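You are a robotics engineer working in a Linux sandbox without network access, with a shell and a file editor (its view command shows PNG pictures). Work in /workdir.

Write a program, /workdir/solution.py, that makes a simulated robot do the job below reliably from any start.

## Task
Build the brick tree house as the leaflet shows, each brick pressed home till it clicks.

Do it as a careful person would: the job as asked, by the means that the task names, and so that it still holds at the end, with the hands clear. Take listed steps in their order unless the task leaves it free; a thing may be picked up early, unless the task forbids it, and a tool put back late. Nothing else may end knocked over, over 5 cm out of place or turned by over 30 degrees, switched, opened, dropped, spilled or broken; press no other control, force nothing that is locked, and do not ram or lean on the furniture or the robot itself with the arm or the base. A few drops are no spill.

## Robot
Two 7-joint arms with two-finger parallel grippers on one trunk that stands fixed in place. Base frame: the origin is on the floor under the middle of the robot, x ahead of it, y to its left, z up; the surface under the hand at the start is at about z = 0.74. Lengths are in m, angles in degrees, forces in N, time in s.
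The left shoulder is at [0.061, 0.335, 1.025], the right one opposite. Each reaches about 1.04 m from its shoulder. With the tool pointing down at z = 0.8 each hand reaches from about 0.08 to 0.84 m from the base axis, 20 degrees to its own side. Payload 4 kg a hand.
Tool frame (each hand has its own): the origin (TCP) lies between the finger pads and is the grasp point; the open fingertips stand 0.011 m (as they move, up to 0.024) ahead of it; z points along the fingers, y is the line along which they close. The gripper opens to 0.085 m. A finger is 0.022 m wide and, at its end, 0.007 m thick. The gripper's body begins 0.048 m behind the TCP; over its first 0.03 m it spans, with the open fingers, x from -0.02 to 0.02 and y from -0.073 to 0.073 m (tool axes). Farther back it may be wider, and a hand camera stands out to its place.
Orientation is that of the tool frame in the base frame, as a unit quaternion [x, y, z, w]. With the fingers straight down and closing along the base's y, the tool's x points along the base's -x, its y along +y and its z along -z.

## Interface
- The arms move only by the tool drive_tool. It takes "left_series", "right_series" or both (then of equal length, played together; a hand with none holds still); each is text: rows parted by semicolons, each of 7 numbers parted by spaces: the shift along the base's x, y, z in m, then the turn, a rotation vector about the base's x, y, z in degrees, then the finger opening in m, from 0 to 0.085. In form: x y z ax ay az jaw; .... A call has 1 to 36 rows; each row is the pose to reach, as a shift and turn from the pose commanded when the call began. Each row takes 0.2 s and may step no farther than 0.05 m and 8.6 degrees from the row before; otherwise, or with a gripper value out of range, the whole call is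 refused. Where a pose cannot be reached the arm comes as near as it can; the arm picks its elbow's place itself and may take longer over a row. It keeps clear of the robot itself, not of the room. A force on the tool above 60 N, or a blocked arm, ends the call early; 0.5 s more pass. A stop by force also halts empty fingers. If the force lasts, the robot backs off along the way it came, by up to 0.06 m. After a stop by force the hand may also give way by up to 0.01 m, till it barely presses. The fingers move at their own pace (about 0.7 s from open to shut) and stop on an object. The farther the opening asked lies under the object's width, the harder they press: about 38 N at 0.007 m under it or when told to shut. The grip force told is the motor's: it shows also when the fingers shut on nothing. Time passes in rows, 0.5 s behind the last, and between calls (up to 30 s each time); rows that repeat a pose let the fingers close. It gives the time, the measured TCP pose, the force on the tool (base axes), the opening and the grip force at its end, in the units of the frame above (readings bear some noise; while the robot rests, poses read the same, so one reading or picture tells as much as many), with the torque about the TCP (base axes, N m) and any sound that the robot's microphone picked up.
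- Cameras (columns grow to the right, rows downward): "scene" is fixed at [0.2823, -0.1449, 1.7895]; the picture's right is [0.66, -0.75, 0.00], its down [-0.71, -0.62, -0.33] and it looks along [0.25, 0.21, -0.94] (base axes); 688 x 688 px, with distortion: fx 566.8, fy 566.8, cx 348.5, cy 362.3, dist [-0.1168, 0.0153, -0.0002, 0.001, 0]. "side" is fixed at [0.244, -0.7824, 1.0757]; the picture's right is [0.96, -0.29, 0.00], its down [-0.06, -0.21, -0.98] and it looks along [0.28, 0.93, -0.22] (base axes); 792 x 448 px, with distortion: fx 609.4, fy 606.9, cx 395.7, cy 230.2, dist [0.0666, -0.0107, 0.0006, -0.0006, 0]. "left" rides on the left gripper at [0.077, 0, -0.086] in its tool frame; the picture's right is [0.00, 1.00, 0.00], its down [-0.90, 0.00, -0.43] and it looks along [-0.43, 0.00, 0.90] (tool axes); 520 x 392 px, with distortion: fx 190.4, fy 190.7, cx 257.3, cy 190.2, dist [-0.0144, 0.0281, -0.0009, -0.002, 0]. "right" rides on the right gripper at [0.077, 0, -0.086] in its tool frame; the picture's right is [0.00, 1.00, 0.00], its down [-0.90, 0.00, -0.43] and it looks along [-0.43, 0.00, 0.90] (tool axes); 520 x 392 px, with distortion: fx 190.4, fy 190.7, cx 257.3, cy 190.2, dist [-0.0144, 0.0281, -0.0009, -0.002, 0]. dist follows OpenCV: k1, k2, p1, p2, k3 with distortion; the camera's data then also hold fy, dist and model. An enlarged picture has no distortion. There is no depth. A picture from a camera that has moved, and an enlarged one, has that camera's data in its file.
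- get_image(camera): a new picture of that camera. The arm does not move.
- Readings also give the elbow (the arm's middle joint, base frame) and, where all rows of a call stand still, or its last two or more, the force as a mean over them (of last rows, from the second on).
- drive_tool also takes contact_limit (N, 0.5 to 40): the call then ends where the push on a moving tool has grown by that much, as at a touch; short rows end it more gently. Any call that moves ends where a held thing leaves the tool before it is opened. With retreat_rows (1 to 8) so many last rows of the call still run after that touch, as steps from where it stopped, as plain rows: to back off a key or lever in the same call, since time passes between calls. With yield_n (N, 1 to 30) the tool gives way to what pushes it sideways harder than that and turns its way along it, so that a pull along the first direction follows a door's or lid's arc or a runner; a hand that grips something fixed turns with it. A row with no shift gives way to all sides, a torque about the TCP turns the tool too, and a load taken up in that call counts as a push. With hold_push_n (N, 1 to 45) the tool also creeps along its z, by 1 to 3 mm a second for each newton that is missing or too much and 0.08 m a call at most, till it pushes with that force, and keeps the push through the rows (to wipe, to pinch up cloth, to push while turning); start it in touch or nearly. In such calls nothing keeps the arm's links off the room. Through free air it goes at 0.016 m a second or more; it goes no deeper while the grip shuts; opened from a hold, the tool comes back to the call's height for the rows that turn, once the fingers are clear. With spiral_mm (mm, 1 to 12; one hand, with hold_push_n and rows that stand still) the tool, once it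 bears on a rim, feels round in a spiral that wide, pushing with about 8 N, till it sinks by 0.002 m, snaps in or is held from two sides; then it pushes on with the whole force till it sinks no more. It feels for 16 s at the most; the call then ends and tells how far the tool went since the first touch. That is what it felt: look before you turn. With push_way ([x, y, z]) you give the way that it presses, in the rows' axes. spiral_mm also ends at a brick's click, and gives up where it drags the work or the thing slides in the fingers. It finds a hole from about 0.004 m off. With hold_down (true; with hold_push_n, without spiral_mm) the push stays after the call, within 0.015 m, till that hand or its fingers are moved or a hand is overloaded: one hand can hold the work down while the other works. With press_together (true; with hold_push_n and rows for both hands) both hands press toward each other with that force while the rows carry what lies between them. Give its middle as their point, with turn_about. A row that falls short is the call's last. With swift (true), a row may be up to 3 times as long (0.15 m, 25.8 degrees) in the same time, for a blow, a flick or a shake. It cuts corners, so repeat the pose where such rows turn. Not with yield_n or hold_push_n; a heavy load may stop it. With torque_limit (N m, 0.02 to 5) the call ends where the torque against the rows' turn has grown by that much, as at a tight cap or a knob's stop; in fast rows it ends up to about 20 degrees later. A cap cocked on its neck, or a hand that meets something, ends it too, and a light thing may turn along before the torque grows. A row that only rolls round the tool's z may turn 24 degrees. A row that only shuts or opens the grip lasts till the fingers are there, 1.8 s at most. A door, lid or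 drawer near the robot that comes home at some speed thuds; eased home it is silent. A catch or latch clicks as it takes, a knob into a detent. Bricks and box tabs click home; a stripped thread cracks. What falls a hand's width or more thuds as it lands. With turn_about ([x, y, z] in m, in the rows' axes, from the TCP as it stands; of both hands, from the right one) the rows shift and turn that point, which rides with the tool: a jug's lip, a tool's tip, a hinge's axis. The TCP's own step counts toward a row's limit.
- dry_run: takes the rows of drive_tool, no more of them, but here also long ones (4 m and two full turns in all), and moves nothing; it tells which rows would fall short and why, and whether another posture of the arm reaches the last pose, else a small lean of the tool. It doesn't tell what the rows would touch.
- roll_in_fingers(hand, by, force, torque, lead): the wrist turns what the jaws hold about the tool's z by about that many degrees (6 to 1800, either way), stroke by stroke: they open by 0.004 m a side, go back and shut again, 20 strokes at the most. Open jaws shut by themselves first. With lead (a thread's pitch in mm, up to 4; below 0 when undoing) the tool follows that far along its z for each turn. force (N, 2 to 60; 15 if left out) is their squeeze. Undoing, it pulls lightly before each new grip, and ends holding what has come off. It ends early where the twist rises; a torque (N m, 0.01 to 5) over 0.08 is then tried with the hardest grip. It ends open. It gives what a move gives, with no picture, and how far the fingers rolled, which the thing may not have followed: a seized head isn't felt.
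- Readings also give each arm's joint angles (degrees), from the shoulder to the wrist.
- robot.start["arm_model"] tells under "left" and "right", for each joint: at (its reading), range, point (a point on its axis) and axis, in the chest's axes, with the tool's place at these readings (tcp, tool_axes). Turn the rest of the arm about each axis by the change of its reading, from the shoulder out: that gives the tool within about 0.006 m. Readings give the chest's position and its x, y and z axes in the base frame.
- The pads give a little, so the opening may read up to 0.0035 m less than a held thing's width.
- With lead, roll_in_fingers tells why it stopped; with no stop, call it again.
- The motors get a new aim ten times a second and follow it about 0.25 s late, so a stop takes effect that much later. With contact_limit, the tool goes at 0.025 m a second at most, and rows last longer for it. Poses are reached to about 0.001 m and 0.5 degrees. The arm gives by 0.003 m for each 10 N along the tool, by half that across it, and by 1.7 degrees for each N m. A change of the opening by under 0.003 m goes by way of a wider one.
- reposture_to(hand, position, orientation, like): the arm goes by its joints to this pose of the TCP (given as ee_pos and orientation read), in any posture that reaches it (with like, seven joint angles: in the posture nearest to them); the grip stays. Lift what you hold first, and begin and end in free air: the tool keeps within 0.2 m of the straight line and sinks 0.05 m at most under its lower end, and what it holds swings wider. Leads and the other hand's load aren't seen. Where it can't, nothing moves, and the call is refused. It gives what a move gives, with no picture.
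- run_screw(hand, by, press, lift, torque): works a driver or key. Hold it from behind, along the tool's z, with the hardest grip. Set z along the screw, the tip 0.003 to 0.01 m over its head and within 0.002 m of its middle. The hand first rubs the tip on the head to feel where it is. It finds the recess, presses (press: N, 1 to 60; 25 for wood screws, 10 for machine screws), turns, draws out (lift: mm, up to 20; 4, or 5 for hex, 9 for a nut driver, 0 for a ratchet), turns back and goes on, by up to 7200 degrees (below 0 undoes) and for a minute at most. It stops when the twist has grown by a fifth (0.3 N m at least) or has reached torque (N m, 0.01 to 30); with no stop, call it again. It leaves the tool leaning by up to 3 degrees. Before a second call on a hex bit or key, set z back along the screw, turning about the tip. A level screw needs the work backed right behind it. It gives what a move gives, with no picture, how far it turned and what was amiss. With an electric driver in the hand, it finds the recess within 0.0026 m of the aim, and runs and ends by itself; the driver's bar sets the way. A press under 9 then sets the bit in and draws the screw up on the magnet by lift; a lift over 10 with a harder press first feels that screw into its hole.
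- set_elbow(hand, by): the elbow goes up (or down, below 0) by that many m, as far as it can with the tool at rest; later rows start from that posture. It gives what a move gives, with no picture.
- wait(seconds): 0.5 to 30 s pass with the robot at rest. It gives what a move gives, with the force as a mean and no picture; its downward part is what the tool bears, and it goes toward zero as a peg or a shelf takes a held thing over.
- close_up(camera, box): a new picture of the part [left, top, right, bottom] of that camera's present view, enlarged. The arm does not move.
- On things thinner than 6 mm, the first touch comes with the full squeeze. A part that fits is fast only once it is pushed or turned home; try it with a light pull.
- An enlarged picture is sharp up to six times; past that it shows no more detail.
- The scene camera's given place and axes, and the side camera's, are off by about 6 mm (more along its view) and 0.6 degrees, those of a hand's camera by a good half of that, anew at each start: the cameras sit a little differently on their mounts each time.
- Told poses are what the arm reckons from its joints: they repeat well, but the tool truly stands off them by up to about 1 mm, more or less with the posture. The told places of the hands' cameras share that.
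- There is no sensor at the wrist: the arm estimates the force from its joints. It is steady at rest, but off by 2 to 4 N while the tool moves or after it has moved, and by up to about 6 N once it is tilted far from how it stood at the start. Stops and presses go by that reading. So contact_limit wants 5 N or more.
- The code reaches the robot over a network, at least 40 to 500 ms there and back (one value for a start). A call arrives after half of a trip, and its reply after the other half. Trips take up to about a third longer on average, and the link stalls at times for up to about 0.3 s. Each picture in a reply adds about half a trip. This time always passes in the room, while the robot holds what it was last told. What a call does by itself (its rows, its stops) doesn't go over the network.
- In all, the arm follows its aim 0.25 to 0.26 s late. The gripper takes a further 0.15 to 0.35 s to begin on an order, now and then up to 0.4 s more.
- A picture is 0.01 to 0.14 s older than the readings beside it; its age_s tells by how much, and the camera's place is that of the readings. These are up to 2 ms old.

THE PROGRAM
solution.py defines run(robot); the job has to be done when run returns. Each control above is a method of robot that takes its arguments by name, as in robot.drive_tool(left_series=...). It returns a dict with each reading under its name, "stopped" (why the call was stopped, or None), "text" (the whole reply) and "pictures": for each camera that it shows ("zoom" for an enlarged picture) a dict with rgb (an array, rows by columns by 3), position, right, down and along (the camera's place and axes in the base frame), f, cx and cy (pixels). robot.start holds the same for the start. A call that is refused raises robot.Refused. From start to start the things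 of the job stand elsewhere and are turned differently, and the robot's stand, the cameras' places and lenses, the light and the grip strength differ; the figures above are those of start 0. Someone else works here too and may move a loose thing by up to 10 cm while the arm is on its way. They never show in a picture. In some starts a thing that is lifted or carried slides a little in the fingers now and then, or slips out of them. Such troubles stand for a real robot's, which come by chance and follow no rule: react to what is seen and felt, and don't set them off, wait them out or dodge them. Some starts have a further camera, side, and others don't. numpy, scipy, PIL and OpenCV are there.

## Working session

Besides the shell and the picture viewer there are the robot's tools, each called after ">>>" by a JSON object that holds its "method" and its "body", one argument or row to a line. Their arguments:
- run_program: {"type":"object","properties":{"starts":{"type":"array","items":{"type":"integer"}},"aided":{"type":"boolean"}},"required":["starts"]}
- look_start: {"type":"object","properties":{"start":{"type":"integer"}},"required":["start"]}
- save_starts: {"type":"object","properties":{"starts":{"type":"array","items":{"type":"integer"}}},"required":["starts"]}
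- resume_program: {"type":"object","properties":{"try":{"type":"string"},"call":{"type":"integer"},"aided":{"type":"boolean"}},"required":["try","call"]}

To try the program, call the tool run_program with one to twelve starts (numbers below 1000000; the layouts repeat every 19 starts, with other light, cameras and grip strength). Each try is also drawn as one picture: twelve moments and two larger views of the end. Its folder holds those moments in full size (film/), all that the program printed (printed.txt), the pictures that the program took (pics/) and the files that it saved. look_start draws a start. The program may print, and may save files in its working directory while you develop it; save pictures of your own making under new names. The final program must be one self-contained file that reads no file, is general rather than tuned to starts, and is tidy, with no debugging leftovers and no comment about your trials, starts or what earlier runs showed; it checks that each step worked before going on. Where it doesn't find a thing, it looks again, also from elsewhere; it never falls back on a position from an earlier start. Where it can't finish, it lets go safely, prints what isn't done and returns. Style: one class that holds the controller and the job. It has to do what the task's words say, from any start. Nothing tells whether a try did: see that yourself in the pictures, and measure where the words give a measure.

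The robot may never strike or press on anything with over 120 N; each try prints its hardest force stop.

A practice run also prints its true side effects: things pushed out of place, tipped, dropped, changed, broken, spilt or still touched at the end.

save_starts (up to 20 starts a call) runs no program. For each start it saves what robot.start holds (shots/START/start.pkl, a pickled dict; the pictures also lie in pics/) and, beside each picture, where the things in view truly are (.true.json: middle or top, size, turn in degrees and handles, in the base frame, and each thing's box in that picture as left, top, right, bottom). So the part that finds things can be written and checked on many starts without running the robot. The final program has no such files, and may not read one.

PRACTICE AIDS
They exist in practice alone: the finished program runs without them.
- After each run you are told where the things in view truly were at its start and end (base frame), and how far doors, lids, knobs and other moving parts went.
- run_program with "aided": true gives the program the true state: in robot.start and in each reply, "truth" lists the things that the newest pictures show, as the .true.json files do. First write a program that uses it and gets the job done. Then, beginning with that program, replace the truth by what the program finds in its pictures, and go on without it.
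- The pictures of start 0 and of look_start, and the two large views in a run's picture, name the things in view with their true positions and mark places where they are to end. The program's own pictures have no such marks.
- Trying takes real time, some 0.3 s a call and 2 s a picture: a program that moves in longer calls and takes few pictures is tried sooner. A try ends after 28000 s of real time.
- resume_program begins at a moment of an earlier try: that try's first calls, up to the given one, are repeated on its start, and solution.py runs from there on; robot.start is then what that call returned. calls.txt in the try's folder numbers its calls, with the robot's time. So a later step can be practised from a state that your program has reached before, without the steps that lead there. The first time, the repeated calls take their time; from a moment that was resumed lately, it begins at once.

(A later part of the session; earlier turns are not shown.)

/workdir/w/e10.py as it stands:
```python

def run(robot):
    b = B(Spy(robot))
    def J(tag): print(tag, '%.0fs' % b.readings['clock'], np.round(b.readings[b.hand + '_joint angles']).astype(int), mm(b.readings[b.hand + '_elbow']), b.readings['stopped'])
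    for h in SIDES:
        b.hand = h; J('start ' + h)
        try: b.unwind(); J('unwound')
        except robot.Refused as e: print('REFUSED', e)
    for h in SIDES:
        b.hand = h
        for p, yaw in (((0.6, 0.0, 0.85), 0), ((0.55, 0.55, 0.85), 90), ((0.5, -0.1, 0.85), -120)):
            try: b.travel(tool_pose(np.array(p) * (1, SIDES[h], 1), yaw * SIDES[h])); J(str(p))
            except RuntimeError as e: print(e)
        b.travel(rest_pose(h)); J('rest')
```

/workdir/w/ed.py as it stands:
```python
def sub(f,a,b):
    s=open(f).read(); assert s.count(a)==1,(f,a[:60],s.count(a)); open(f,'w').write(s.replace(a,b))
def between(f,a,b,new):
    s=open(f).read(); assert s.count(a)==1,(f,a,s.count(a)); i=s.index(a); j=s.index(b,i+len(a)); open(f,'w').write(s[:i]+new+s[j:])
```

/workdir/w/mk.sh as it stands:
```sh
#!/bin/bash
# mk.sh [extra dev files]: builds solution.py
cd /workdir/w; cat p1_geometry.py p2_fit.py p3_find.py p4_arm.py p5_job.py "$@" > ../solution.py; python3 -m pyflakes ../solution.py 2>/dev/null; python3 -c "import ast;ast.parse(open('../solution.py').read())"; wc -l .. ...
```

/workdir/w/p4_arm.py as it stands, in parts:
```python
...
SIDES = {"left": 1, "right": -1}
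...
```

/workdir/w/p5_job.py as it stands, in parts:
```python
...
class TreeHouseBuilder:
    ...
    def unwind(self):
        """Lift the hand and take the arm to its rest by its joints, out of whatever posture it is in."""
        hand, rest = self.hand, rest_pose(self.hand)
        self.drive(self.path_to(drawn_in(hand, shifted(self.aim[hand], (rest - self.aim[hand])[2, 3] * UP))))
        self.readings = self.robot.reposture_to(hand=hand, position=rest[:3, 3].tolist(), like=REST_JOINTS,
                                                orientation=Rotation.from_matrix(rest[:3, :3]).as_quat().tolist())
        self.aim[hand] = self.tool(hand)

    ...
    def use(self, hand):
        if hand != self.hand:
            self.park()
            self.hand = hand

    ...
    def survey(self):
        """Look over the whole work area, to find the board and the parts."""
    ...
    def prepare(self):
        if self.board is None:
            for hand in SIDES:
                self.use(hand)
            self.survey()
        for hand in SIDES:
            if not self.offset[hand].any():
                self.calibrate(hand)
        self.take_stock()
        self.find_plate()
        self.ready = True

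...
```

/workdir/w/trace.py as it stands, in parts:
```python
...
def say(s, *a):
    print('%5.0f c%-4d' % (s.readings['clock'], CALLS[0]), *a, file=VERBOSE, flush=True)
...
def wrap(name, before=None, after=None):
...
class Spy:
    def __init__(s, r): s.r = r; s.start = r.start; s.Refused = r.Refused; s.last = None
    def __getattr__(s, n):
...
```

>>> {"method": "run_program", "body": {
  "starts": [43,1005,1011,1023,0],
  "aided": true
}}

```text
start 43: the program crashed; ended at 0 s after 0 calls; force stops 0; side effects: none; picture: runs/025_start43/film.png
truly, at the start (base frame, m): green base plate middle [0.724, 0.251, 0.756], turned 8.0 degrees; brown two-by-two brick middle [0.454, 0.305, 0.757], turned -124.0 degrees; brown two-by-two brick middle [0.557, 0.648, 0.763], turned 5.0 degrees; brown two-by-two brick middle [0.784, 0.057, 0.763], turned 83.0 degrees; brown two-by-two brick middle [0.651, 0.56, 0.763], turned 177.0 degrees; orange two-by-eight building plate middle [0.626, 0.101, 0.756], turned 86.0 degrees; red two-by-four brick middle [0.507, 0.004, 0.763], turned 132.0 degrees; brown two-by-two brick middle [0.559, 0.223, 0.763], turned 122.0 degrees; yellow two-by-two brick middle [0.717, 0.454, 0.763], turned 77.0 degrees; red two-by-two brick middle [0.487, 0.133, 0.763], turned 35.0 degrees; brown two-by-two brick middle [0.546, 0.307, 0.763], turned 46.0 degrees; blue two-by-two sloped brick middle [0.57, 0.467, 0.763], turned -159.0 degrees; blue two-by-two sloped brick middle [0.554, -0.089, 0.763], turned -64.0 degrees; green two-by-six brick middle [0.513, 0.398, 0.763], turned 101.0 degrees; light green two-by-four brick middle [0.627, -0.157, 0.763], turned -10.0 degrees; green two-by-two brick middle [0.783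, -0.077, 0.763], turned 27.0 degrees
truly, at the end (base frame, m): green base plate middle [0.724, 0.251, 0.756], turned 8.0 degrees; brown two-by-two brick middle [0.454, 0.305, 0.757], turned -124.0 degrees; brown two-by-two brick middle [0.557, 0.648, 0.763], turned 5.0 degrees; brown two-by-two brick middle [0.784, 0.057, 0.763], turned 83.0 degrees; brown two-by-two brick middle [0.651, 0.56, 0.763], turned 177.0 degrees; orange two-by-eight building plate middle [0.626, 0.101, 0.756], turned 86.0 degrees; red two-by-four brick middle [0.507, 0.004, 0.763], turned 132.0 degrees; brown two-by-two brick middle [0.559, 0.223, 0.763], turned 122.0 degrees; yellow two-by-two brick middle [0.717, 0.454, 0.763], turned 77.0 degrees; red two-by-two brick middle [0.487, 0.133, 0.763], turned 35.0 degrees; brown two-by-two brick middle [0.546, 0.307, 0.763], turned 46.0 degrees; blue two-by-two sloped brick middle [0.57, 0.467, 0.763], turned -159.0 degrees; blue two-by-two sloped brick middle [0.554, -0.089, 0.763], turned -64.0 degrees; green two-by-six brick middle [0.513, 0.398, 0.763], turned 101.0 degrees; light green two-by-four brick middle [0.627, -0.157, 0.763], turned -10.0 degrees; green two-by-two brick middle [0.783, -0.077, 0.763], turned 27.0 degrees
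start left 0s [134 -46  80  93  46  95 127] [ 275.2  540.  1319. ] None
Traceback (most recent call last):
  File "solution.py", line 1822, in run
    try: b.unwind(); J('unwound')
         ~~~~~~~~^^
  File "solution.py", line 1746, in g
    c = before(s, *a, **k) if before else None
        ~~~~~~^^^^^^^^^^^^
  File "solution.py", line 1800, in <lambda>
    wrap('unwind', before=lambda s: say(s, '  !! UNWIND', s.robot.last['text'][:200], s.readings[s.hand + '_joint angles']))
                                                          ~~~~~~~~~~~~^^^^^^^^
TypeError: 'NoneType' object is not subscriptable

start 1005: the program crashed; ended at 0 s after 0 calls; force stops 0; side effects: none; picture: runs/025_start1005/film.png
truly, at the start (base frame, m): green base plate middle [0.713, 0.066, 0.756], turned 14.0 degrees; brown two-by-two brick middle [0.689, 0.329, 0.763], turned -119.0 degrees; brown two-by-two brick middle [0.771, 0.47, 0.763], turned 153.0 degrees; brown two-by-two brick middle [0.663, -0.312, 0.763], turned -129.0 degrees; brown two-by-two brick middle [0.687, 0.435, 0.763], turned -48.0 degrees; orange two-by-eight building plate middle [0.805, -0.066, 0.756], turned 18.0 degrees; red two-by-four brick middle [0.651, -0.171, 0.763], turned -88.0 degrees; brown two-by-two brick middle [0.525, 0.195, 0.763], turned -95.0 degrees; yellow two-by-two brick middle [0.711, 0.172, 0.763], turned -169.0 degrees; red two-by-two brick middle [0.471, 0.049, 0.758], turned -140.0 degrees; brown two-by-two brick middle [0.531, 0.064, 0.763], turned 117.0 degrees; blue two-by-two sloped brick middle [0.773, 0.253, 0.763], turned -12.0 degrees; blue two-by-two sloped brick middle [0.464, -0.116, 0.757], turned -114.0 degrees; green two-by-six brick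 middle [0.513, 0.387, 0.763], turned 1.0 degrees; light green two-by-four brick middle [0.728, -0.2, 0.763], turned 29.0 degrees; green two-by-two brick middle [0.504, -0.185, 0.763], turned 27.0 degrees
truly, at the end (base frame, m): green base plate middle [0.713, 0.066, 0.756], turned 14.0 degrees; brown two-by-two brick middle [0.689, 0.329, 0.763], turned -119.0 degrees; brown two-by-two brick middle [0.771, 0.47, 0.763], turned 153.0 degrees; brown two-by-two brick middle [0.663, -0.312, 0.763], turned -129.0 degrees; brown two-by-two brick middle [0.687, 0.435, 0.763], turned -48.0 degrees; orange two-by-eight building plate middle [0.805, -0.066, 0.756], turned 18.0 degrees; red two-by-four brick middle [0.651, -0.171, 0.763], turned -88.0 degrees; brown two-by-two brick middle [0.525, 0.195, 0.763], turned -95.0 degrees; yellow two-by-two brick middle [0.711, 0.172, 0.763], turned -169.0 degrees; red two-by-two brick middle [0.471, 0.049, 0.758], turned -140.0 degrees; brown two-by-two brick middle [0.531, 0.064, 0.763], turned 117.0 degrees; blue two-by-two sloped brick middle [0.773, 0.253, 0.763], turned -12.0 degrees; blue two-by-two sloped brick middle [0.464, -0.116, 0.757], turned -114.0 degrees; green two-by-six brick middle [0.513, 0.387, 0.763], turned 1.0 degrees; light green two-by-four brick middle [0.728, -0.2, 0.763], turned 29.0 degrees; green two-by-two brick middle [0.504, -0.185, 0.763], turned 27.0 degrees
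start left 0s [ 17  23 -22  79   8  80 141] [ 214.   288.2 1414. ] None
Traceback (most recent call last):
  File "solution.py", line 1822, in run
    try: b.unwind(); J('unwound')
         ~~~~~~~~^^
  File "solution.py", line 1746, in g
    c = before(s, *a, **k) if before else None
        ~~~~~~^^^^^^^^^^^^
  File "solution.py", line 1800, in <lambda>
    wrap('unwind', before=lambda s: say(s, '  !! UNWIND', s.robot.last['text'][:200], s.readings[s.hand + '_joint angles']))
                                                          ~~~~~~~~~~~~^^^^^^^^
TypeError: 'NoneType' object is not subscriptable

start 1011: the program crashed; ended at 0 s after 0 calls; force stops 0; side effects: none; picture: runs/025_start1011/film.png
truly, at the start (base frame, m): green base plate middle [0.516, 0.204, 0.756], turned -34.0 degrees; brown two-by-two brick middle [0.521, 0.353, 0.763], turned -30.0 degrees; brown two-by-two brick middle [0.532, 0.598, 0.763], turned 23.0 degrees; brown two-by-two brick middle [0.764, 0.218, 0.763], turned -107.0 degrees; brown two-by-two brick middle [0.513, 0.534, 0.763], turned 150.0 degrees; orange two-by-eight building plate middle [0.601, -0.161, 0.756], turned -113.0 degrees; red two-by-four brick middle [0.672, 0.151, 0.763], turned 113.0 degrees; brown two-by-two brick middle [0.768, 0.515, 0.763], turned -67.0 degrees; yellow two-by-two brick middle [0.708, 0.339, 0.763], turned 111.0 degrees; red two-by-two brick middle [0.483, 0.041, 0.763], turned -163.0 degrees; brown two-by-two brick middle [0.769, 0.664, 0.763], turned 9.0 degrees; blue two-by-two sloped brick middle [0.532, 0.67, 0.763], turned 2.0 degrees; blue two-by-two sloped brick middle [0.662, 0.012, 0.763], turned 138.0 degrees; green two-by-six brick middle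 [0.616, 0.613, 0.763], turned -55.0 degrees; light green two-by-four brick middle [0.797, -0.091, 0.763], turned 89.0 degrees; green two-by-two brick middle [0.69, -0.186, 0.763], turned -74.0 degrees
truly, at the end (base frame, m): green base plate middle [0.516, 0.204, 0.756], turned -34.0 degrees; brown two-by-two brick middle [0.521, 0.353, 0.763], turned -30.0 degrees; brown two-by-two brick middle [0.532, 0.598, 0.763], turned 23.0 degrees; brown two-by-two brick middle [0.764, 0.218, 0.763], turned -107.0 degrees; brown two-by-two brick middle [0.513, 0.534, 0.763], turned 150.0 degrees; orange two-by-eight building plate middle [0.601, -0.161, 0.756], turned -113.0 degrees; red two-by-four brick middle [0.672, 0.151, 0.763], turned 113.0 degrees; brown two-by-two brick middle [0.768, 0.515, 0.763], turned -67.0 degrees; yellow two-by-two brick middle [0.708, 0.339, 0.763], turned 111.0 degrees; red two-by-two brick middle [0.483, 0.041, 0.763], turned -163.0 degrees; brown two-by-two brick middle [0.769, 0.664, 0.763], turned 9.0 degrees; blue two-by-two sloped brick middle [0.532, 0.67, 0.763], turned 2.0 degrees; blue two-by-two sloped brick middle [0.662, 0.012, 0.763], turned 138.0 degrees; green two-by-six brick middle [0.616, 0.613, 0.763], turned -55.0 degrees; light green two-by-four brick middle [0.797, -0.091, 0.763], turned 89.0 degrees; green two-by-two brick middle [0.69, -0.186, 0.763], turned -74.0 degrees
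start left 0s [  29   23   55   77  -19   89 -156] [ 211.   255.  1409.9] None
Traceback (most recent call last):
  File "solution.py", line 1822, in run
    try: b.unwind(); J('unwound')
         ~~~~~~~~^^
  File "solution.py", line 1746, in g
    c = before(s, *a, **k) if before else None
        ~~~~~~^^^^^^^^^^^^
  File "solution.py", line 1800, in <lambda>
    wrap('unwind', before=lambda s: say(s, '  !! UNWIND', s.robot.last['text'][:200], s.readings[s.hand + '_joint angles']))
                                                          ~~~~~~~~~~~~^^^^^^^^
TypeError: 'NoneType' object is not subscriptable

start 1023: the program crashed; ended at 0 s after 0 calls; force stops 0; side effects: none; picture: runs/025_start1023/film.png
truly, at the start (base frame, m): green base plate middle [0.619, 0.203, 0.756], turned 90.0 degrees; brown two-by-two brick middle [0.741, 0.41, 0.763], turned -78.0 degrees; brown two-by-two brick middle [0.491, 0.421, 0.763], turned 138.0 degrees; brown two-by-two brick middle [0.565, 0.007, 0.763], turned -121.0 degrees; brown two-by-two brick middle [0.699, 0.253, 0.763], turned -87.0 degrees; orange two-by-eight building plate middle [0.807, -0.014, 0.756], turned -53.0 degrees; red two-by-four brick middle [0.787, -0.157, 0.763], turned -179.0 degrees; brown two-by-two brick middle [0.817, 0.555, 0.763], turned -125.0 degrees; yellow two-by-two brick middle [0.713, 0.187, 0.763], turned 123.0 degrees; red two-by-two brick middle [0.572, -0.159, 0.763], turned 17.0 degrees; brown two-by-two brick middle [0.52, 0.61, 0.763], turned -159.0 degrees; blue two-by-two sloped brick middle [0.615, 0.357, 0.763], turned 178.0 degrees; blue two-by-two sloped brick middle [0.49, -0.044, 0.763], turned -6.0 degrees; green two-by-six brick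 middle [0.496, 0.273, 0.763], turned -146.0 degrees; light green two-by-four brick middle [0.714, 0.114, 0.763], turned 60.0 degrees; green two-by-two brick middle [0.471, 0.162, 0.757], turned 177.0 degrees
truly, at the end (base frame, m): green base plate middle [0.619, 0.203, 0.756], turned 90.0 degrees; brown two-by-two brick middle [0.741, 0.41, 0.763], turned -78.0 degrees; brown two-by-two brick middle [0.491, 0.421, 0.763], turned 138.0 degrees; brown two-by-two brick middle [0.565, 0.007, 0.763], turned -121.0 degrees; brown two-by-two brick middle [0.699, 0.253, 0.763], turned -87.0 degrees; orange two-by-eight building plate middle [0.807, -0.014, 0.756], turned -53.0 degrees; red two-by-four brick middle [0.787, -0.157, 0.763], turned -179.0 degrees; brown two-by-two brick middle [0.817, 0.555, 0.763], turned -125.0 degrees; yellow two-by-two brick middle [0.713, 0.187, 0.763], turned 123.0 degrees; red two-by-two brick middle [0.572, -0.159, 0.763], turned 17.0 degrees; brown two-by-two brick middle [0.52, 0.61, 0.763], turned -159.0 degrees; blue two-by-two sloped brick middle [0.615, 0.357, 0.763], turned 178.0 degrees; blue two-by-two sloped brick middle [0.49, -0.044, 0.763], turned -6.0 degrees; green two-by-six brick middle [0.496, 0.273, 0.763], turned -146.0 degrees; light green two-by-four brick middle [0.714, 0.114, 0.763], turned 60.0 degrees; green two-by-two brick middle [0.471, 0.162, 0.757], turned 177.0 degrees
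start left 0s [135 -46  80  91  45  96 128] [ 277.1  534.  1323. ] None
Traceback (most recent call last):
  File "solution.py", line 1822, in run
    try: b.unwind(); J('unwound')
         ~~~~~~~~^^
  File "solution.py", line 1746, in g
    c = before(s, *a, **k) if before else None
        ~~~~~~^^^^^^^^^^^^
  File "solution.py", line 1800, in <lambda>
    wrap('unwind', before=lambda s: say(s, '  !! UNWIND', s.robot.last['text'][:200], s.readings[s.hand + '_joint angles']))
                                                          ~~~~~~~~~~~~^^^^^^^^
TypeError: 'NoneType' object is not subscriptable

start 0: the program crashed; ended at 0 s after 0 calls; force stops 0; side effects: none; picture: runs/025_start0/film.png
truly, at the start (base frame, m): green base plate middle [0.593, 0.019, 0.756], turned -95.0 degrees; brown two-by-two brick middle [0.615, 0.409, 0.763], turned -118.0 degrees; brown two-by-two brick middle [0.521, 0.395, 0.763], turned 26.0 degrees; brown two-by-two brick middle [0.683, -0.064, 0.763], turned -110.0 degrees; brown two-by-two brick middle [0.784, 0.284, 0.763], turned 0.0 degrees; orange two-by-eight building plate middle [0.746, 0.138, 0.756], turned 82.0 degrees; red two-by-four brick middle [0.758, -0.038, 0.763], turned -17.0 degrees; brown two-by-two brick middle [0.826, 0.34, 0.763], turned -21.0 degrees; yellow two-by-two brick middle [0.527, 0.175, 0.763], turned -106.0 degrees; red two-by-two brick middle [0.462, -0.192, 0.752], turned -148.0 degrees; brown two-by-two brick middle [0.462, 0.322, 0.752], turned 13.0 degrees; blue two-by-two sloped brick middle [0.597, 0.162, 0.763], turned -147.0 degrees; blue two-by-two sloped brick middle [0.467, 0.022, 0.757], turned -90.0 degrees; green two-by-six brick middle [0.741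, 0.029, 0.763], turned -10.0 degrees; light green two-by-four brick middle [0.569, -0.19, 0.763], turned -140.0 degrees; green two-by-two brick middle [0.491, -0.055, 0.763], turned 63.0 degrees
truly, at the end (base frame, m): green base plate middle [0.593, 0.019, 0.756], turned -95.0 degrees; brown two-by-two brick middle [0.615, 0.409, 0.763], turned -118.0 degrees; brown two-by-two brick middle [0.521, 0.395, 0.763], turned 26.0 degrees; brown two-by-two brick middle [0.683, -0.064, 0.763], turned -110.0 degrees; brown two-by-two brick middle [0.784, 0.284, 0.763], turned 0.0 degrees; orange two-by-eight building plate middle [0.746, 0.138, 0.756], turned 82.0 degrees; red two-by-four brick middle [0.758, -0.038, 0.763], turned -17.0 degrees; brown two-by-two brick middle [0.826, 0.34, 0.763], turned -21.0 degrees; yellow two-by-two brick middle [0.527, 0.175, 0.763], turned -106.0 degrees; red two-by-two brick middle [0.462, -0.192, 0.752], turned -148.0 degrees; brown two-by-two brick middle [0.462, 0.322, 0.752], turned 13.0 degrees; blue two-by-two sloped brick middle [0.597, 0.162, 0.763], turned -147.0 degrees; blue two-by-two sloped brick middle [0.467, 0.022, 0.757], turned -90.0 degrees; green two-by-six brick middle [0.741, 0.029, 0.763], turned -10.0 degrees; light green two-by-four brick middle [0.569, -0.19, 0.763], turned -140.0 degrees; green two-by-two brick middle [0.491, -0.055, 0.763], turned 63.0 degrees
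start left 0s [  6  32 -29  75  15  77 145] [ 277.8  313.1 1385. ] None
Traceback (most recent call last):
  File "solution.py", line 1822, in run
    try: b.unwind(); J('unwound')
         ~~~~~~~~^^
  File "solution.py", line 1746, in g
    c = before(s, *a, **k) if before else None
        ~~~~~~^^^^^^^^^^^^
  File "solution.py", line 1800, in <lambda>
    wrap('unwind', before=lambda s: say(s, '  !! UNWIND', s.robot.last['text'][:200], s.readings[s.hand + '_joint angles']))
                                                          ~~~~~~~~~~~~^^^^^^^^
TypeError: 'NoneType' object is not subscriptable
```

```bash
cd /workdir/w; python3 - <<'P'
from ed import *
sub('trace.py',"s.last = None","s.last = dict(text='')")
sub('trace.py',"wrap('unwind', before=lambda s: say(s, '  !! UNWIND', s.robot.last['text'][:200], s.readings[s.hand + '_joint angles']))","wrap('unwind', before=lambda s: say(s, '  !! UNWIND' if s.board is not None else 'unwind', s.robot.last['text'][:200], s.readings[s.hand + '_joint angles']))")
P
./mk.sh trace.py e10.py
```

```text
1829 ../solution.py
```

>>> {"method": "run_program", "body": {
  "starts": [43,1005,1011],
  "aided": true
}}

```text
start 43: the program ran to its end; ended at 57 s after 22 calls; force stops 0; side effects: none; picture: runs/026_start43/film.png
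truly, at the start (base frame, m): green base plate middle [0.724, 0.251, 0.756], turned 8.0 degrees; brown two-by-two brick middle [0.454, 0.305, 0.757], turned -124.0 degrees; brown two-by-two brick middle [0.557, 0.648, 0.763], turned 5.0 degrees; brown two-by-two brick middle [0.784, 0.057, 0.763], turned 83.0 degrees; brown two-by-two brick middle [0.651, 0.56, 0.763], turned 177.0 degrees; orange two-by-eight building plate middle [0.626, 0.101, 0.756], turned 86.0 degrees; red two-by-four brick middle [0.507, 0.004, 0.763], turned 132.0 degrees; brown two-by-two brick middle [0.559, 0.223, 0.763], turned 122.0 degrees; yellow two-by-two brick middle [0.717, 0.454, 0.763], turned 77.0 degrees; red two-by-two brick middle [0.487, 0.133, 0.763], turned 35.0 degrees; brown two-by-two brick middle [0.546, 0.307, 0.763], turned 46.0 degrees; blue two-by-two sloped brick middle [0.57, 0.467, 0.763], turned -159.0 degrees; blue two-by-two sloped brick middle [0.554, -0.089, 0.763], turned -64.0 degrees; green two-by-six brick middle [0.513, 0.398, 0.763], turned 101.0 degrees; light green two-by-four brick middle [0.627, -0.157, 0.763], turned -10.0 degrees; green two-by-two brick middle [0.783, -0.077, 0.763], turned 27.0 degrees
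truly, at the end (base frame, m): green base plate middle [0.724, 0.251, 0.756], turned 8.0 degrees; brown two-by-two brick middle [0.454, 0.305, 0.757], turned -124.0 degrees; brown two-by-two brick middle [0.557, 0.648, 0.763], turned 5.0 degrees; brown two-by-two brick middle [0.784, 0.057, 0.763], turned 83.0 degrees; brown two-by-two brick middle [0.651, 0.56, 0.763], turned 177.0 degrees; orange two-by-eight building plate middle [0.626, 0.101, 0.756], turned 86.0 degrees; red two-by-four brick middle [0.507, 0.004, 0.763], turned 132.0 degrees; brown two-by-two brick middle [0.559, 0.223, 0.763], turned 122.0 degrees; yellow two-by-two brick middle [0.717, 0.454, 0.763], turned 77.0 degrees; red two-by-two brick middle [0.487, 0.133, 0.763], turned 35.0 degrees; brown two-by-two brick middle [0.546, 0.307, 0.763], turned 46.0 degrees; blue two-by-two sloped brick middle [0.57, 0.467, 0.763], turned -159.0 degrees; blue two-by-two sloped brick middle [0.554, -0.089, 0.763], turned -64.0 degrees; green two-by-six brick middle [0.513, 0.398, 0.763], turned 101.0 degrees; light green two-by-four brick middle [0.627, -0.157, 0.763], turned -10.0 degrees; green two-by-two brick middle [0.783, -0.077, 0.763], turned 27.0 degrees
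start left 0s [134 -46  80  93  46  95 127] [ 275.2  540.  1319. ] None
unwound 12s [-76  14 -57 103  12  70 116] [  74.1  423.1 1435. ] None
start right 12s [ 12  20 -26  77   8  86 144] [ 197.  -308.1 1422. ] None
unwound 18s [-77  14 -58 103  13  70 116] [  73.  -425.3 1435. ] None
(0.6, 0.0, 0.85) 22s [ 36  54  12  58 -10  70 -26] [ 337.8  132.  1270.9] None
(0.55, 0.55, 0.85) 26s [ -5  45  34  84 -27  60 -44] [ 357.1  363.9 1321.1] None
(0.5, -0.1, 0.85) 33s [ 36  53 -20  62  17  67  66] [ 335.1  140.  1280.1] None
rest 37s [-35   7  -5 104   0  69 129] [ 101.   365.  1441.9] None
(0.6, 0.0, 0.85) 41s [ 36  54  12  58 -10  69 -26] [ 338.  -133.  1270.9] None
(0.55, 0.55, 0.85) 45s [ -5  45  34  84 -27  59 -45] [ 357.2 -362.  1322. ] None
(0.5, -0.1, 0.85) 52s [ 36  53 -19  63  17  67  66] [ 334.9 -140.2 1279.7] None
rest 57s [-36   7  -6 104   1  69 129] [ 100.  -365.1 1442. ] None

start 1005: the program ran to its end; ended at 60 s after 24 calls; force stops 0; side effects: none; picture: runs/026_start1005/film.png
truly, at the start (base frame, m): green base plate middle [0.713, 0.066, 0.756], turned 14.0 degrees; brown two-by-two brick middle [0.689, 0.329, 0.763], turned -119.0 degrees; brown two-by-two brick middle [0.771, 0.47, 0.763], turned 153.0 degrees; brown two-by-two brick middle [0.663, -0.312, 0.763], turned -129.0 degrees; brown two-by-two brick middle [0.687, 0.435, 0.763], turned -48.0 degrees; orange two-by-eight building plate middle [0.805, -0.066, 0.756], turned 18.0 degrees; red two-by-four brick middle [0.651, -0.171, 0.763], turned -88.0 degrees; brown two-by-two brick middle [0.525, 0.195, 0.763], turned -95.0 degrees; yellow two-by-two brick middle [0.711, 0.172, 0.763], turned -169.0 degrees; red two-by-two brick middle [0.471, 0.049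, 0.758], turned -140.0 degrees; brown two-by-two brick middle [0.531, 0.064, 0.763], turned 117.0 degrees; blue two-by-two sloped brick middle [0.773, 0.253, 0.763], turned -12.0 degrees; blue two-by-two sloped brick middle [0.464, -0.116, 0.757], turned -114.0 degrees; green two-by-six brick middle [0.513, 0.387, 0.763], turned 1.0 degrees; light green two-by-four brick middle [0.728, -0.2, 0.763], turned 29.0 degrees; green two-by-two brick middle [0.504, -0.185, 0.763], turned 27.0 degrees
truly, at the end (base frame, m): green base plate middle [0.713, 0.066, 0.756], turned 14.0 degrees; brown two-by-two brick middle [0.689, 0.329, 0.763], turned -119.0 degrees; brown two-by-two brick middle [0.771, 0.47, 0.763], turned 153.0 degrees; brown two-by-two brick middle [0.663, -0.312, 0.763], turned -129.0 degrees; brown two-by-two brick middle [0.687, 0.435, 0.763], turned -48.0 degrees; orange two-by-eight building plate middle [0.805, -0.066, 0.756], turned 18.0 degrees; red two-by-four brick middle [0.651, -0.171, 0.763], turned -88.0 degrees; brown two-by-two brick middle [0.525, 0.195, 0.763], turned -95.0 degrees; yellow two-by-two brick middle [0.711, 0.172, 0.763], turned -169.0 degrees; red two-by-two brick middle [0.471, 0.049, 0.758], turned -140.0 degrees; brown two-by-two brick middle [0.531, 0.064, 0.763], turned 117.0 degrees; blue two-by-two sloped brick middle [0.773, 0.253, 0.763], turned -12.0 degrees; blue two-by-two sloped brick middle [0.464, -0.116, 0.757], turned -114.0 degrees; green two-by-six brick middle [0.513, 0.387, 0.763], turned 1.0 degrees; light green two-by-four brick middle [0.728, -0.2, 0.763], turned 29.0 degrees; green two-by-two brick middle [0.504, -0.185, 0.763], turned 27.0 degrees
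start left 0s [ 17  23 -22  79   8  80 141] [ 214.   288.2 1414. ] None
unwound 6s [-77  14 -58 102  13  71 116] [  74.  427. 1434.] None
start right 6s [  40   28   63   94  -26   74 -152] [ 223.1 -203.  1392. ] None
unwound 21s [-78  14 -58 103  13  70 116] [  71.9 -425.1 1434.9] None
(0.6, 0.0, 0.85) 25s [ 36  54  12  58 -10  69 -26] [ 336.9  132.1 1272. ] None
(0.55, 0.55, 0.85) 29s [ -5  45  34  84 -27  60 -45] [ 356.9  362.  1320.9] None
(0.5, -0.1, 0.85) 37s [ 36  53 -19  62  16  67  66] [ 334.9  138.9 1280.1] None
rest 41s [-35   7  -6 104   0  69 129] [  99.1  363.9 1441.9] None
(0.6, 0.0, 0.85) 45s [ 36  54  12  57 -10  70 -26] [ 338.  -131.  1270.9] None
(0.55, 0.55, 0.85) 49s [ -5  45  33  84 -26  59 -45] [ 356.  -364.  1321.9] None
(0.5, -0.1, 0.85) 56s [ 35  53 -20  62  17  67  66] [ 338.1 -141.1 1279. ] None
rest 60s [-35   7  -5 104   0  69 130] [ 101.1 -364.9 1442.1] None

start 1011: the program ran to its end; ended at 65 s after 24 calls; force stops 0; side effects: none; picture: runs/026_start1011/film.png
truly, at the start (base frame, m): green base plate middle [0.516, 0.204, 0.756], turned -34.0 degrees; brown two-by-two brick middle [0.521, 0.353, 0.763], turned -30.0 degrees; brown two-by-two brick middle [0.532, 0.598, 0.763], turned 23.0 degrees; brown two-by-two brick middle [0.764, 0.218, 0.763], turned -107.0 degrees; brown two-by-two brick middle [0.513, 0.534, 0.763], turned 150.0 degrees; orange two-by-eight building plate middle [0.601, -0.161, 0.756], turned -113.0 degrees; red two-by-four brick middle [0.672, 0.151, 0.763], turned 113.0 degrees; brown two-by-two brick middle [0.768, 0.515, 0.763], turned -67.0 degrees; yellow two-by-two brick middle [0.708, 0.339, 0.763], turned 111.0 degrees; red two-by-two brick middle [0.483,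 0.041, 0.763], turned -163.0 degrees; brown two-by-two brick middle [0.769, 0.664, 0.763], turned 9.0 degrees; blue two-by-two sloped brick middle [0.532, 0.67, 0.763], turned 2.0 degrees; blue two-by-two sloped brick middle [0.662, 0.012, 0.763], turned 138.0 degrees; green two-by-six brick middle [0.616, 0.613, 0.763], turned -55.0 degrees; light green two-by-four brick middle [0.797, -0.091, 0.763], turned 89.0 degrees; green two-by-two brick middle [0.69, -0.186, 0.763], turned -74.0 degrees
truly, at the end (base frame, m): green base plate middle [0.516, 0.204, 0.756], turned -34.0 degrees; brown two-by-two brick middle [0.521, 0.353, 0.763], turned -30.0 degrees; brown two-by-two brick middle [0.532, 0.598, 0.763], turned 23.0 degrees; brown two-by-two brick middle [0.764, 0.218, 0.763], turned -107.0 degrees; brown two-by-two brick middle [0.513, 0.534, 0.763], turned 150.0 degrees; orange two-by-eight building plate middle [0.601, -0.161, 0.756], turned -113.0 degrees; red two-by-four brick middle [0.672, 0.151, 0.763], turned 113.0 degrees; brown two-by-two brick middle [0.768, 0.515, 0.763], turned -67.0 degrees; yellow two-by-two brick middle [0.708, 0.339, 0.763], turned 111.0 degrees; red two-by-two brick middle [0.483, 0.041, 0.763], turned -163.0 degrees; brown two-by-two brick middle [0.769, 0.664, 0.763], turned 9.0 degrees; blue two-by-two sloped brick middle [0.532, 0.67, 0.763], turned 2.0 degrees; blue two-by-two sloped brick middle [0.662, 0.012, 0.763], turned 138.0 degrees; green two-by-six brick middle [0.616, 0.613, 0.763], turned -55.0 degrees; light green two-by-four brick middle [0.797, -0.091, 0.763], turned 89.0 degrees; green two-by-two brick middle [0.69, -0.186, 0.763], turned -74.0 degrees
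start left 0s [  29   23   55   77  -19   89 -156] [ 211.   255.  1409.9] None
unwound 16s [-78  14 -58 103  12  70 116] [  72.1  424.1 1435. ] None
start right 16s [  5  18 -32  80  10  84 144] [ 190.  -326.  1425.2] None
unwound 22s [-78  14 -58 103  12  70 116] [  71.9 -424.9 1435.1] None
(0.6, 0.0, 0.85) 27s [ 36  54  12  58 -10  69 -25] [ 338.1  132.9 1272.2] None
(0.55, 0.55, 0.85) 32s [ -6  44  33  84 -27  59 -45] [ 355.   364.9 1323.2] None
(0.5, -0.1, 0.85) 40s [ 35  53 -20  62  17  67  66] [ 337.9  141.1 1278. ] None
rest 44s [-35   7  -5 104   1  69 129] [ 100.9  364.9 1442. ] None
(0.6, 0.0, 0.85) 48s [ 36  54  12  58 -11  69 -26] [ 338.9 -132.9 1271. ] None
(0.55, 0.55, 0.85) 53s [ -6  44  33  84 -27  59 -45] [ 355.  -364.9 1322.9] None
(0.5, -0.1, 0.85) 60s [ 36  53 -19  62  16  68  66] [ 335.  -137.  1278.1] None
rest 65s [-35   7  -6 104   1  69 128] [ 101.  -365.1 1441.8] None
```

```bash
cd /workdir/w; python3 - <<'P'
from ed import *
sub('p5_job.py','''            for hand in SIDES:
                self.use(hand)
            self.survey()
''','''            for hand in SIDES:
                self.use(hand)
                with suppress(self.robot.Refused):
                    self.unwind()
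            self.survey()
''')
P
cd ../runs/021_start41; sed -n '/PROUD 7/,/PROUD 8/p' trace.txt | cut -c1-230
```

```text
  367 c246    PROUD 7 1.06 scores ['0.82', '0.82'] clicks 8 real 777 cpu 57
  372 c249    pic 47 inspect left [465. -52. 755.] 0.13
  372 c249     fresh: light green 2x4@[520 -50 761] tilt0 yaw90 m0.79; red 2x2@[466 -57 755] tilt21 yaw2 m0.74 | missing 0
  372 c249  TAKE red 2x2@[466 -57 755] tilt21 yaw2 m0.74 left lean 13 gripcost 0.0 cost 0.9 open 0.048 SEAT 8
  386 c257    pic 48 align left [661. 208. 846.] 0.12
  386 c257     held scores 0.74 0.74 0.73 0.75 0.46 0.74 moved(tool axes) [0.1 0.6 0. ] [-0.3 -0.1  0.2]
  386 c257     plate fit 0.76 rim 0.84 n 1067 moved [-0.1 -0.6  0.4] [-0.1  0.   0. ]
  386 c257     GAUGE align 8 off(tool xy) -1.11 0.59 beside 1.30 above 29.56 29.66 turn [-0.1 -0.2  0.1]
  388 c258     drive engage left to [660.8 214.  860.4] err [ 0.4  0.4 -0.1] 0.1deg F [-0.5, -0.7, 1.8] T [-0.11, -0.14, -0.09] w 0.0317 J   []
  390 c259     drive engage left to [660.7 212.2 853.6] err [0.5 0.3 1.8] 0.2deg F [-1.2, 0.1, 5.6] T [-0.25, -0.12, -0.16] w 0.0317 J   []
  390 c260    pic 49 engage left [663. 207. 819.] 0.12
  390 c260     held scores 0.58 0.58 0.60 0.56 0.39 0.64 moved(tool axes) [-0.9  0.  -0.9] [ -0.1 -13.1  -0. ]
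  390 c260     plate fit 0.74 rim 0.77 n 933 moved [ 0.4 -0.6 -0.5] [-0. -0.  0.]
  390 c260     GAUGE engage 8 off(tool xy) -3.29 0.01 beside 3.52 above 2.87 6.51 turn [ -0.1 -13.1   0.1]
  394 c264    pic 50 align left [664. 203. 848.] 0.12
  394 c264     held scores 0.74 0.49 0.49 0.75 0.75 0.43 moved(tool axes) [ 1.3 -0.   0.9] [ 0.  13.2 -0.1]
  394 c264     plate fit 0.66 rim 0.70 n 1104 moved [-1.3  0.6  0.4] [ 0.1  0.  -0.2]
  394 c264     GAUGE align 8 off(tool xy) 3.76 -1.10 beside 4.15 above 27.56 31.25 turn [-0.  13.3 -0.6]
  397 c267    pic 51 align left [661. 208. 847.] 0.12
  397 c267     held scores 0.72 0.72 0.71 0.72 0.47 0.71 moved(tool axes) [-0.5 -0.3  0. ] [ 0.   0.1 -0.1]
  397 c267     plate fit 0.76 rim 0.82 n 1052 moved [ 0.  -0.3 -0.1] [-0.1 -0.   0.1]
  397 c267     GAUGE align 8 off(tool xy) -1.06 -0.25 beside 1.07 above 30.33 30.39 turn [ 0.2 -0.  -0. ]
  399 c268     drive engage left to [659.5 213.8 860. ] err [0.1 0.1 0.3] 0.4deg F [-1.1, -1.5, 1.0] T [0.05, -0.17, -0.14] w 0.0317 J   []
  401 c269     drive engage left to [659.4 212.  853.2] err [0.5 0.2 2.2] 0.2deg F [-1.8, -1.4, 4.9] T [-0.1, -0.05, -0.16] w 0.0317 J   []
  401 c270    pic 52 engage left [661. 207. 819.] 0.12
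  401 c270     held scores 0.53 0.53 0.59 0.53 0.42 0.66 moved(tool axes) [-1.4  0.5 -0.3] [ -0.1 -13.7   0.1]
  401 c270     plate fit 0.74 rim 0.77 n 932 moved [-0.3 -0.5 -0.3] [-0.1 -0.  -0.1]
  401 c270     GAUGE engage 8 off(tool xy) -3.81 -0.01 beside 4.08 above 2.30 6.09 turn [ -0.1 -13.6   0. ]
  405 c274    pic 53 align left [662. 203. 849.] 0.12
  405 c274     held scores 0.75 0.49 0.49 0.75 0.75 0.51 moved(tool axes) [ 1.9 -0.3  0.2] [-0.  13.7 -0.2]
  405 c274     plate fit 0.66 rim 0.69 n 1114 moved [-0.8  0.   0.5] [ 0.1  0.  -0.1]
  405 c274     GAUGE align 8 off(tool xy) 3.57 -0.35 beside 3.84 above 28.57 32.40 turn [-0.2 13.6 -0.4]
  408 c277    pic 54 align left [660. 207. 846.] 0.12
  408 c277     held scores 0.77 0.77 0.76 0.77 0.48 0.77 moved(tool axes) [-0.5 -0.2  0.6] [ 0.1 -0.1 -0. ]
  408 c277     plate fit 0.77 rim 0.83 n 1056 moved [ 0.   0.2 -0.5] [-0.  -0.   0.1]
  408 c277     GAUGE align 8 off(tool xy) -0.38 0.07 beside 0.41 above 30.15 30.21 turn [ 0.  -0.2  0.1]
  411 c278     drive engage left to [658.4 213.8 860.2] err [-0.1  0.3 -0.2] 0.3deg F [0.6, -1.6, 0.7] T [0.04, 0.03, 0.0] w 0.0317 J   []
  413 c279     drive engage left to [658.2 212.  853.4] err [0.2 0.3 2. ] 0.3deg F [-0.6, -1.6, 3.8] T [0.11, -0.03, -0.09] w 0.0317 J   []
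  413 c280    pic 55 engage left [660. 207. 819.] 0.12
  413 c280     held scores 0.55 0.55 0.60 0.52 0.50 0.66 moved(tool axes) [-1.   0.1 -0.8] [ -0.2 -12.8   0.1]
  413 c280     plate fit 0.75 rim 0.77 n 944 moved [-0.1  0.1 -0.1] [-0.1  0.  -0.1]
  413 c280     GAUGE engage 8 off(tool xy) -3.35 0.16 beside 3.61 above 2.49 6.15 turn [ -0.2 -13.1  -0. ]
  415 c281    FREE red 2x2 0.0317 [657.5 212.3 882.7] None None
  422 c285     drive set_down left to [578.7  84.9 780.9] err [-0.1  0.8  4.3] 0.4deg F [-1.2, -1.0, 0.7] T [0.03, -0.18, -0.17] w 0.0317 J  stopped in row 8 (left hand): the force on the tool changed by as much as was asked; the 
  426 c290    pic 56 inspect left [579.  84. 761.] 0.13
  426 c290     fresh: red 2x2@[580  84 761] tilt0 yaw30 m0.83 | missing 0
  426 c290  TAKE red 2x2@[580  84 761] tilt0 yaw30 m0.83 left lean 0 gripcost 0.0 cost 0.6 open 0.048 SEAT 8
  441 c299    pic 57 align left [655. 224. 846.] 0.12
  441 c299     held scores 0.72 0.72 0.72 0.73 0.44 0.72 moved(tool axes) [ 0.6 -0.2 -1.5] [-0.   0.1 -0.3]
  441 c299     plate fit 0.72 rim 0.76 n 1075 moved [-2.   1.2  0.5] [-0.1  0.1 -0.3]
  441 c299     GAUGE align 8 off(tool xy) -0.91 0.67 beside 1.26 above 29.74 29.92 turn [-0.4  0.3 -0.8]
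  443 c300     drive engage left to [656.5 217.5 860.1] err [-0.  -0.  -0.6] 0.4deg F [0.3, -0.2, -1.2] T [-0.16, 0.09, -0.16] w 0.0317 J   []
  445 c301     drive engage left to [656.3 215.7 853.3] err [-0.4 -0.3  1.4] 0.4deg F [1.0, -0.1, 0.8] T [-0.05, 0.21, -0.16] w 0.0317 J   []
  445 c302    pic 58 engage left [653. 225. 820.] 0.12
  445 c302     held scores 0.71 0.71 0.71 0.72 0.44 0.49 moved(tool axes) [0.1 0.2 0.4] [-0.3 -0.4 -0. ]
  445 c302     plate fit 0.75 rim 0.80 n 898 moved [-0.1  0.1 -0.2] [-0.  -0.   0.1]
  445 c302     GAUGE engage 8 off(tool xy) -0.22 0.03 beside 0.25 above 3.36 3.53 turn [-0.2 -0.4 -0.1]
  445 c302    press seat [657.  215.6 851.3]
  447 c303     drive press left to [655.5 215.9 848.5] err [ 0.4 -0.5  5.7] 0.6deg F [-0.3, -0.3, 7.6] T [-0.17, 0.21, -0.13] w 0.0317 J   []
  449 c304     drive press left to [654.6 216.1 844.5] err [ 1.5 -0.7  6.9] 0.5deg F [2.5, 0.3, 8.3] T [-0.19, 0.24, -0.15] w 0.0317 J   ['heard: click']
  450 c305     drive press left to [657.  215.6 849.4] err [-0.9 -0.2  2. ] 0.3deg F [0.9, 1.1, 2.9] T [-0.25, 0.22, -0.13] w 0.0317 J   []
  450 c305    PRESSED 8 sunk -0.1 F 8 grip 28.4 clicked
  451 c306     drive release left to [657.  215.6 849.4] err [-0.9 -0.2  1.9] 0.3deg F [1.7, 0.9, -0.7] T [-0.31, 0.18, -0.15] w 0.0456 J   []
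  454 c310    pic 59 proud left [656. 216. 832.] 0.15
  454 c310     plate fit 0.74 rim 0.80 n 1488 moved [-0.3 -0.2  0.1] [ 0.  0. -0.]
  454 c310    PROUD 8 0.68 scores ['0.69', '0.69'] clicks 9 real 923 cpu 64
```

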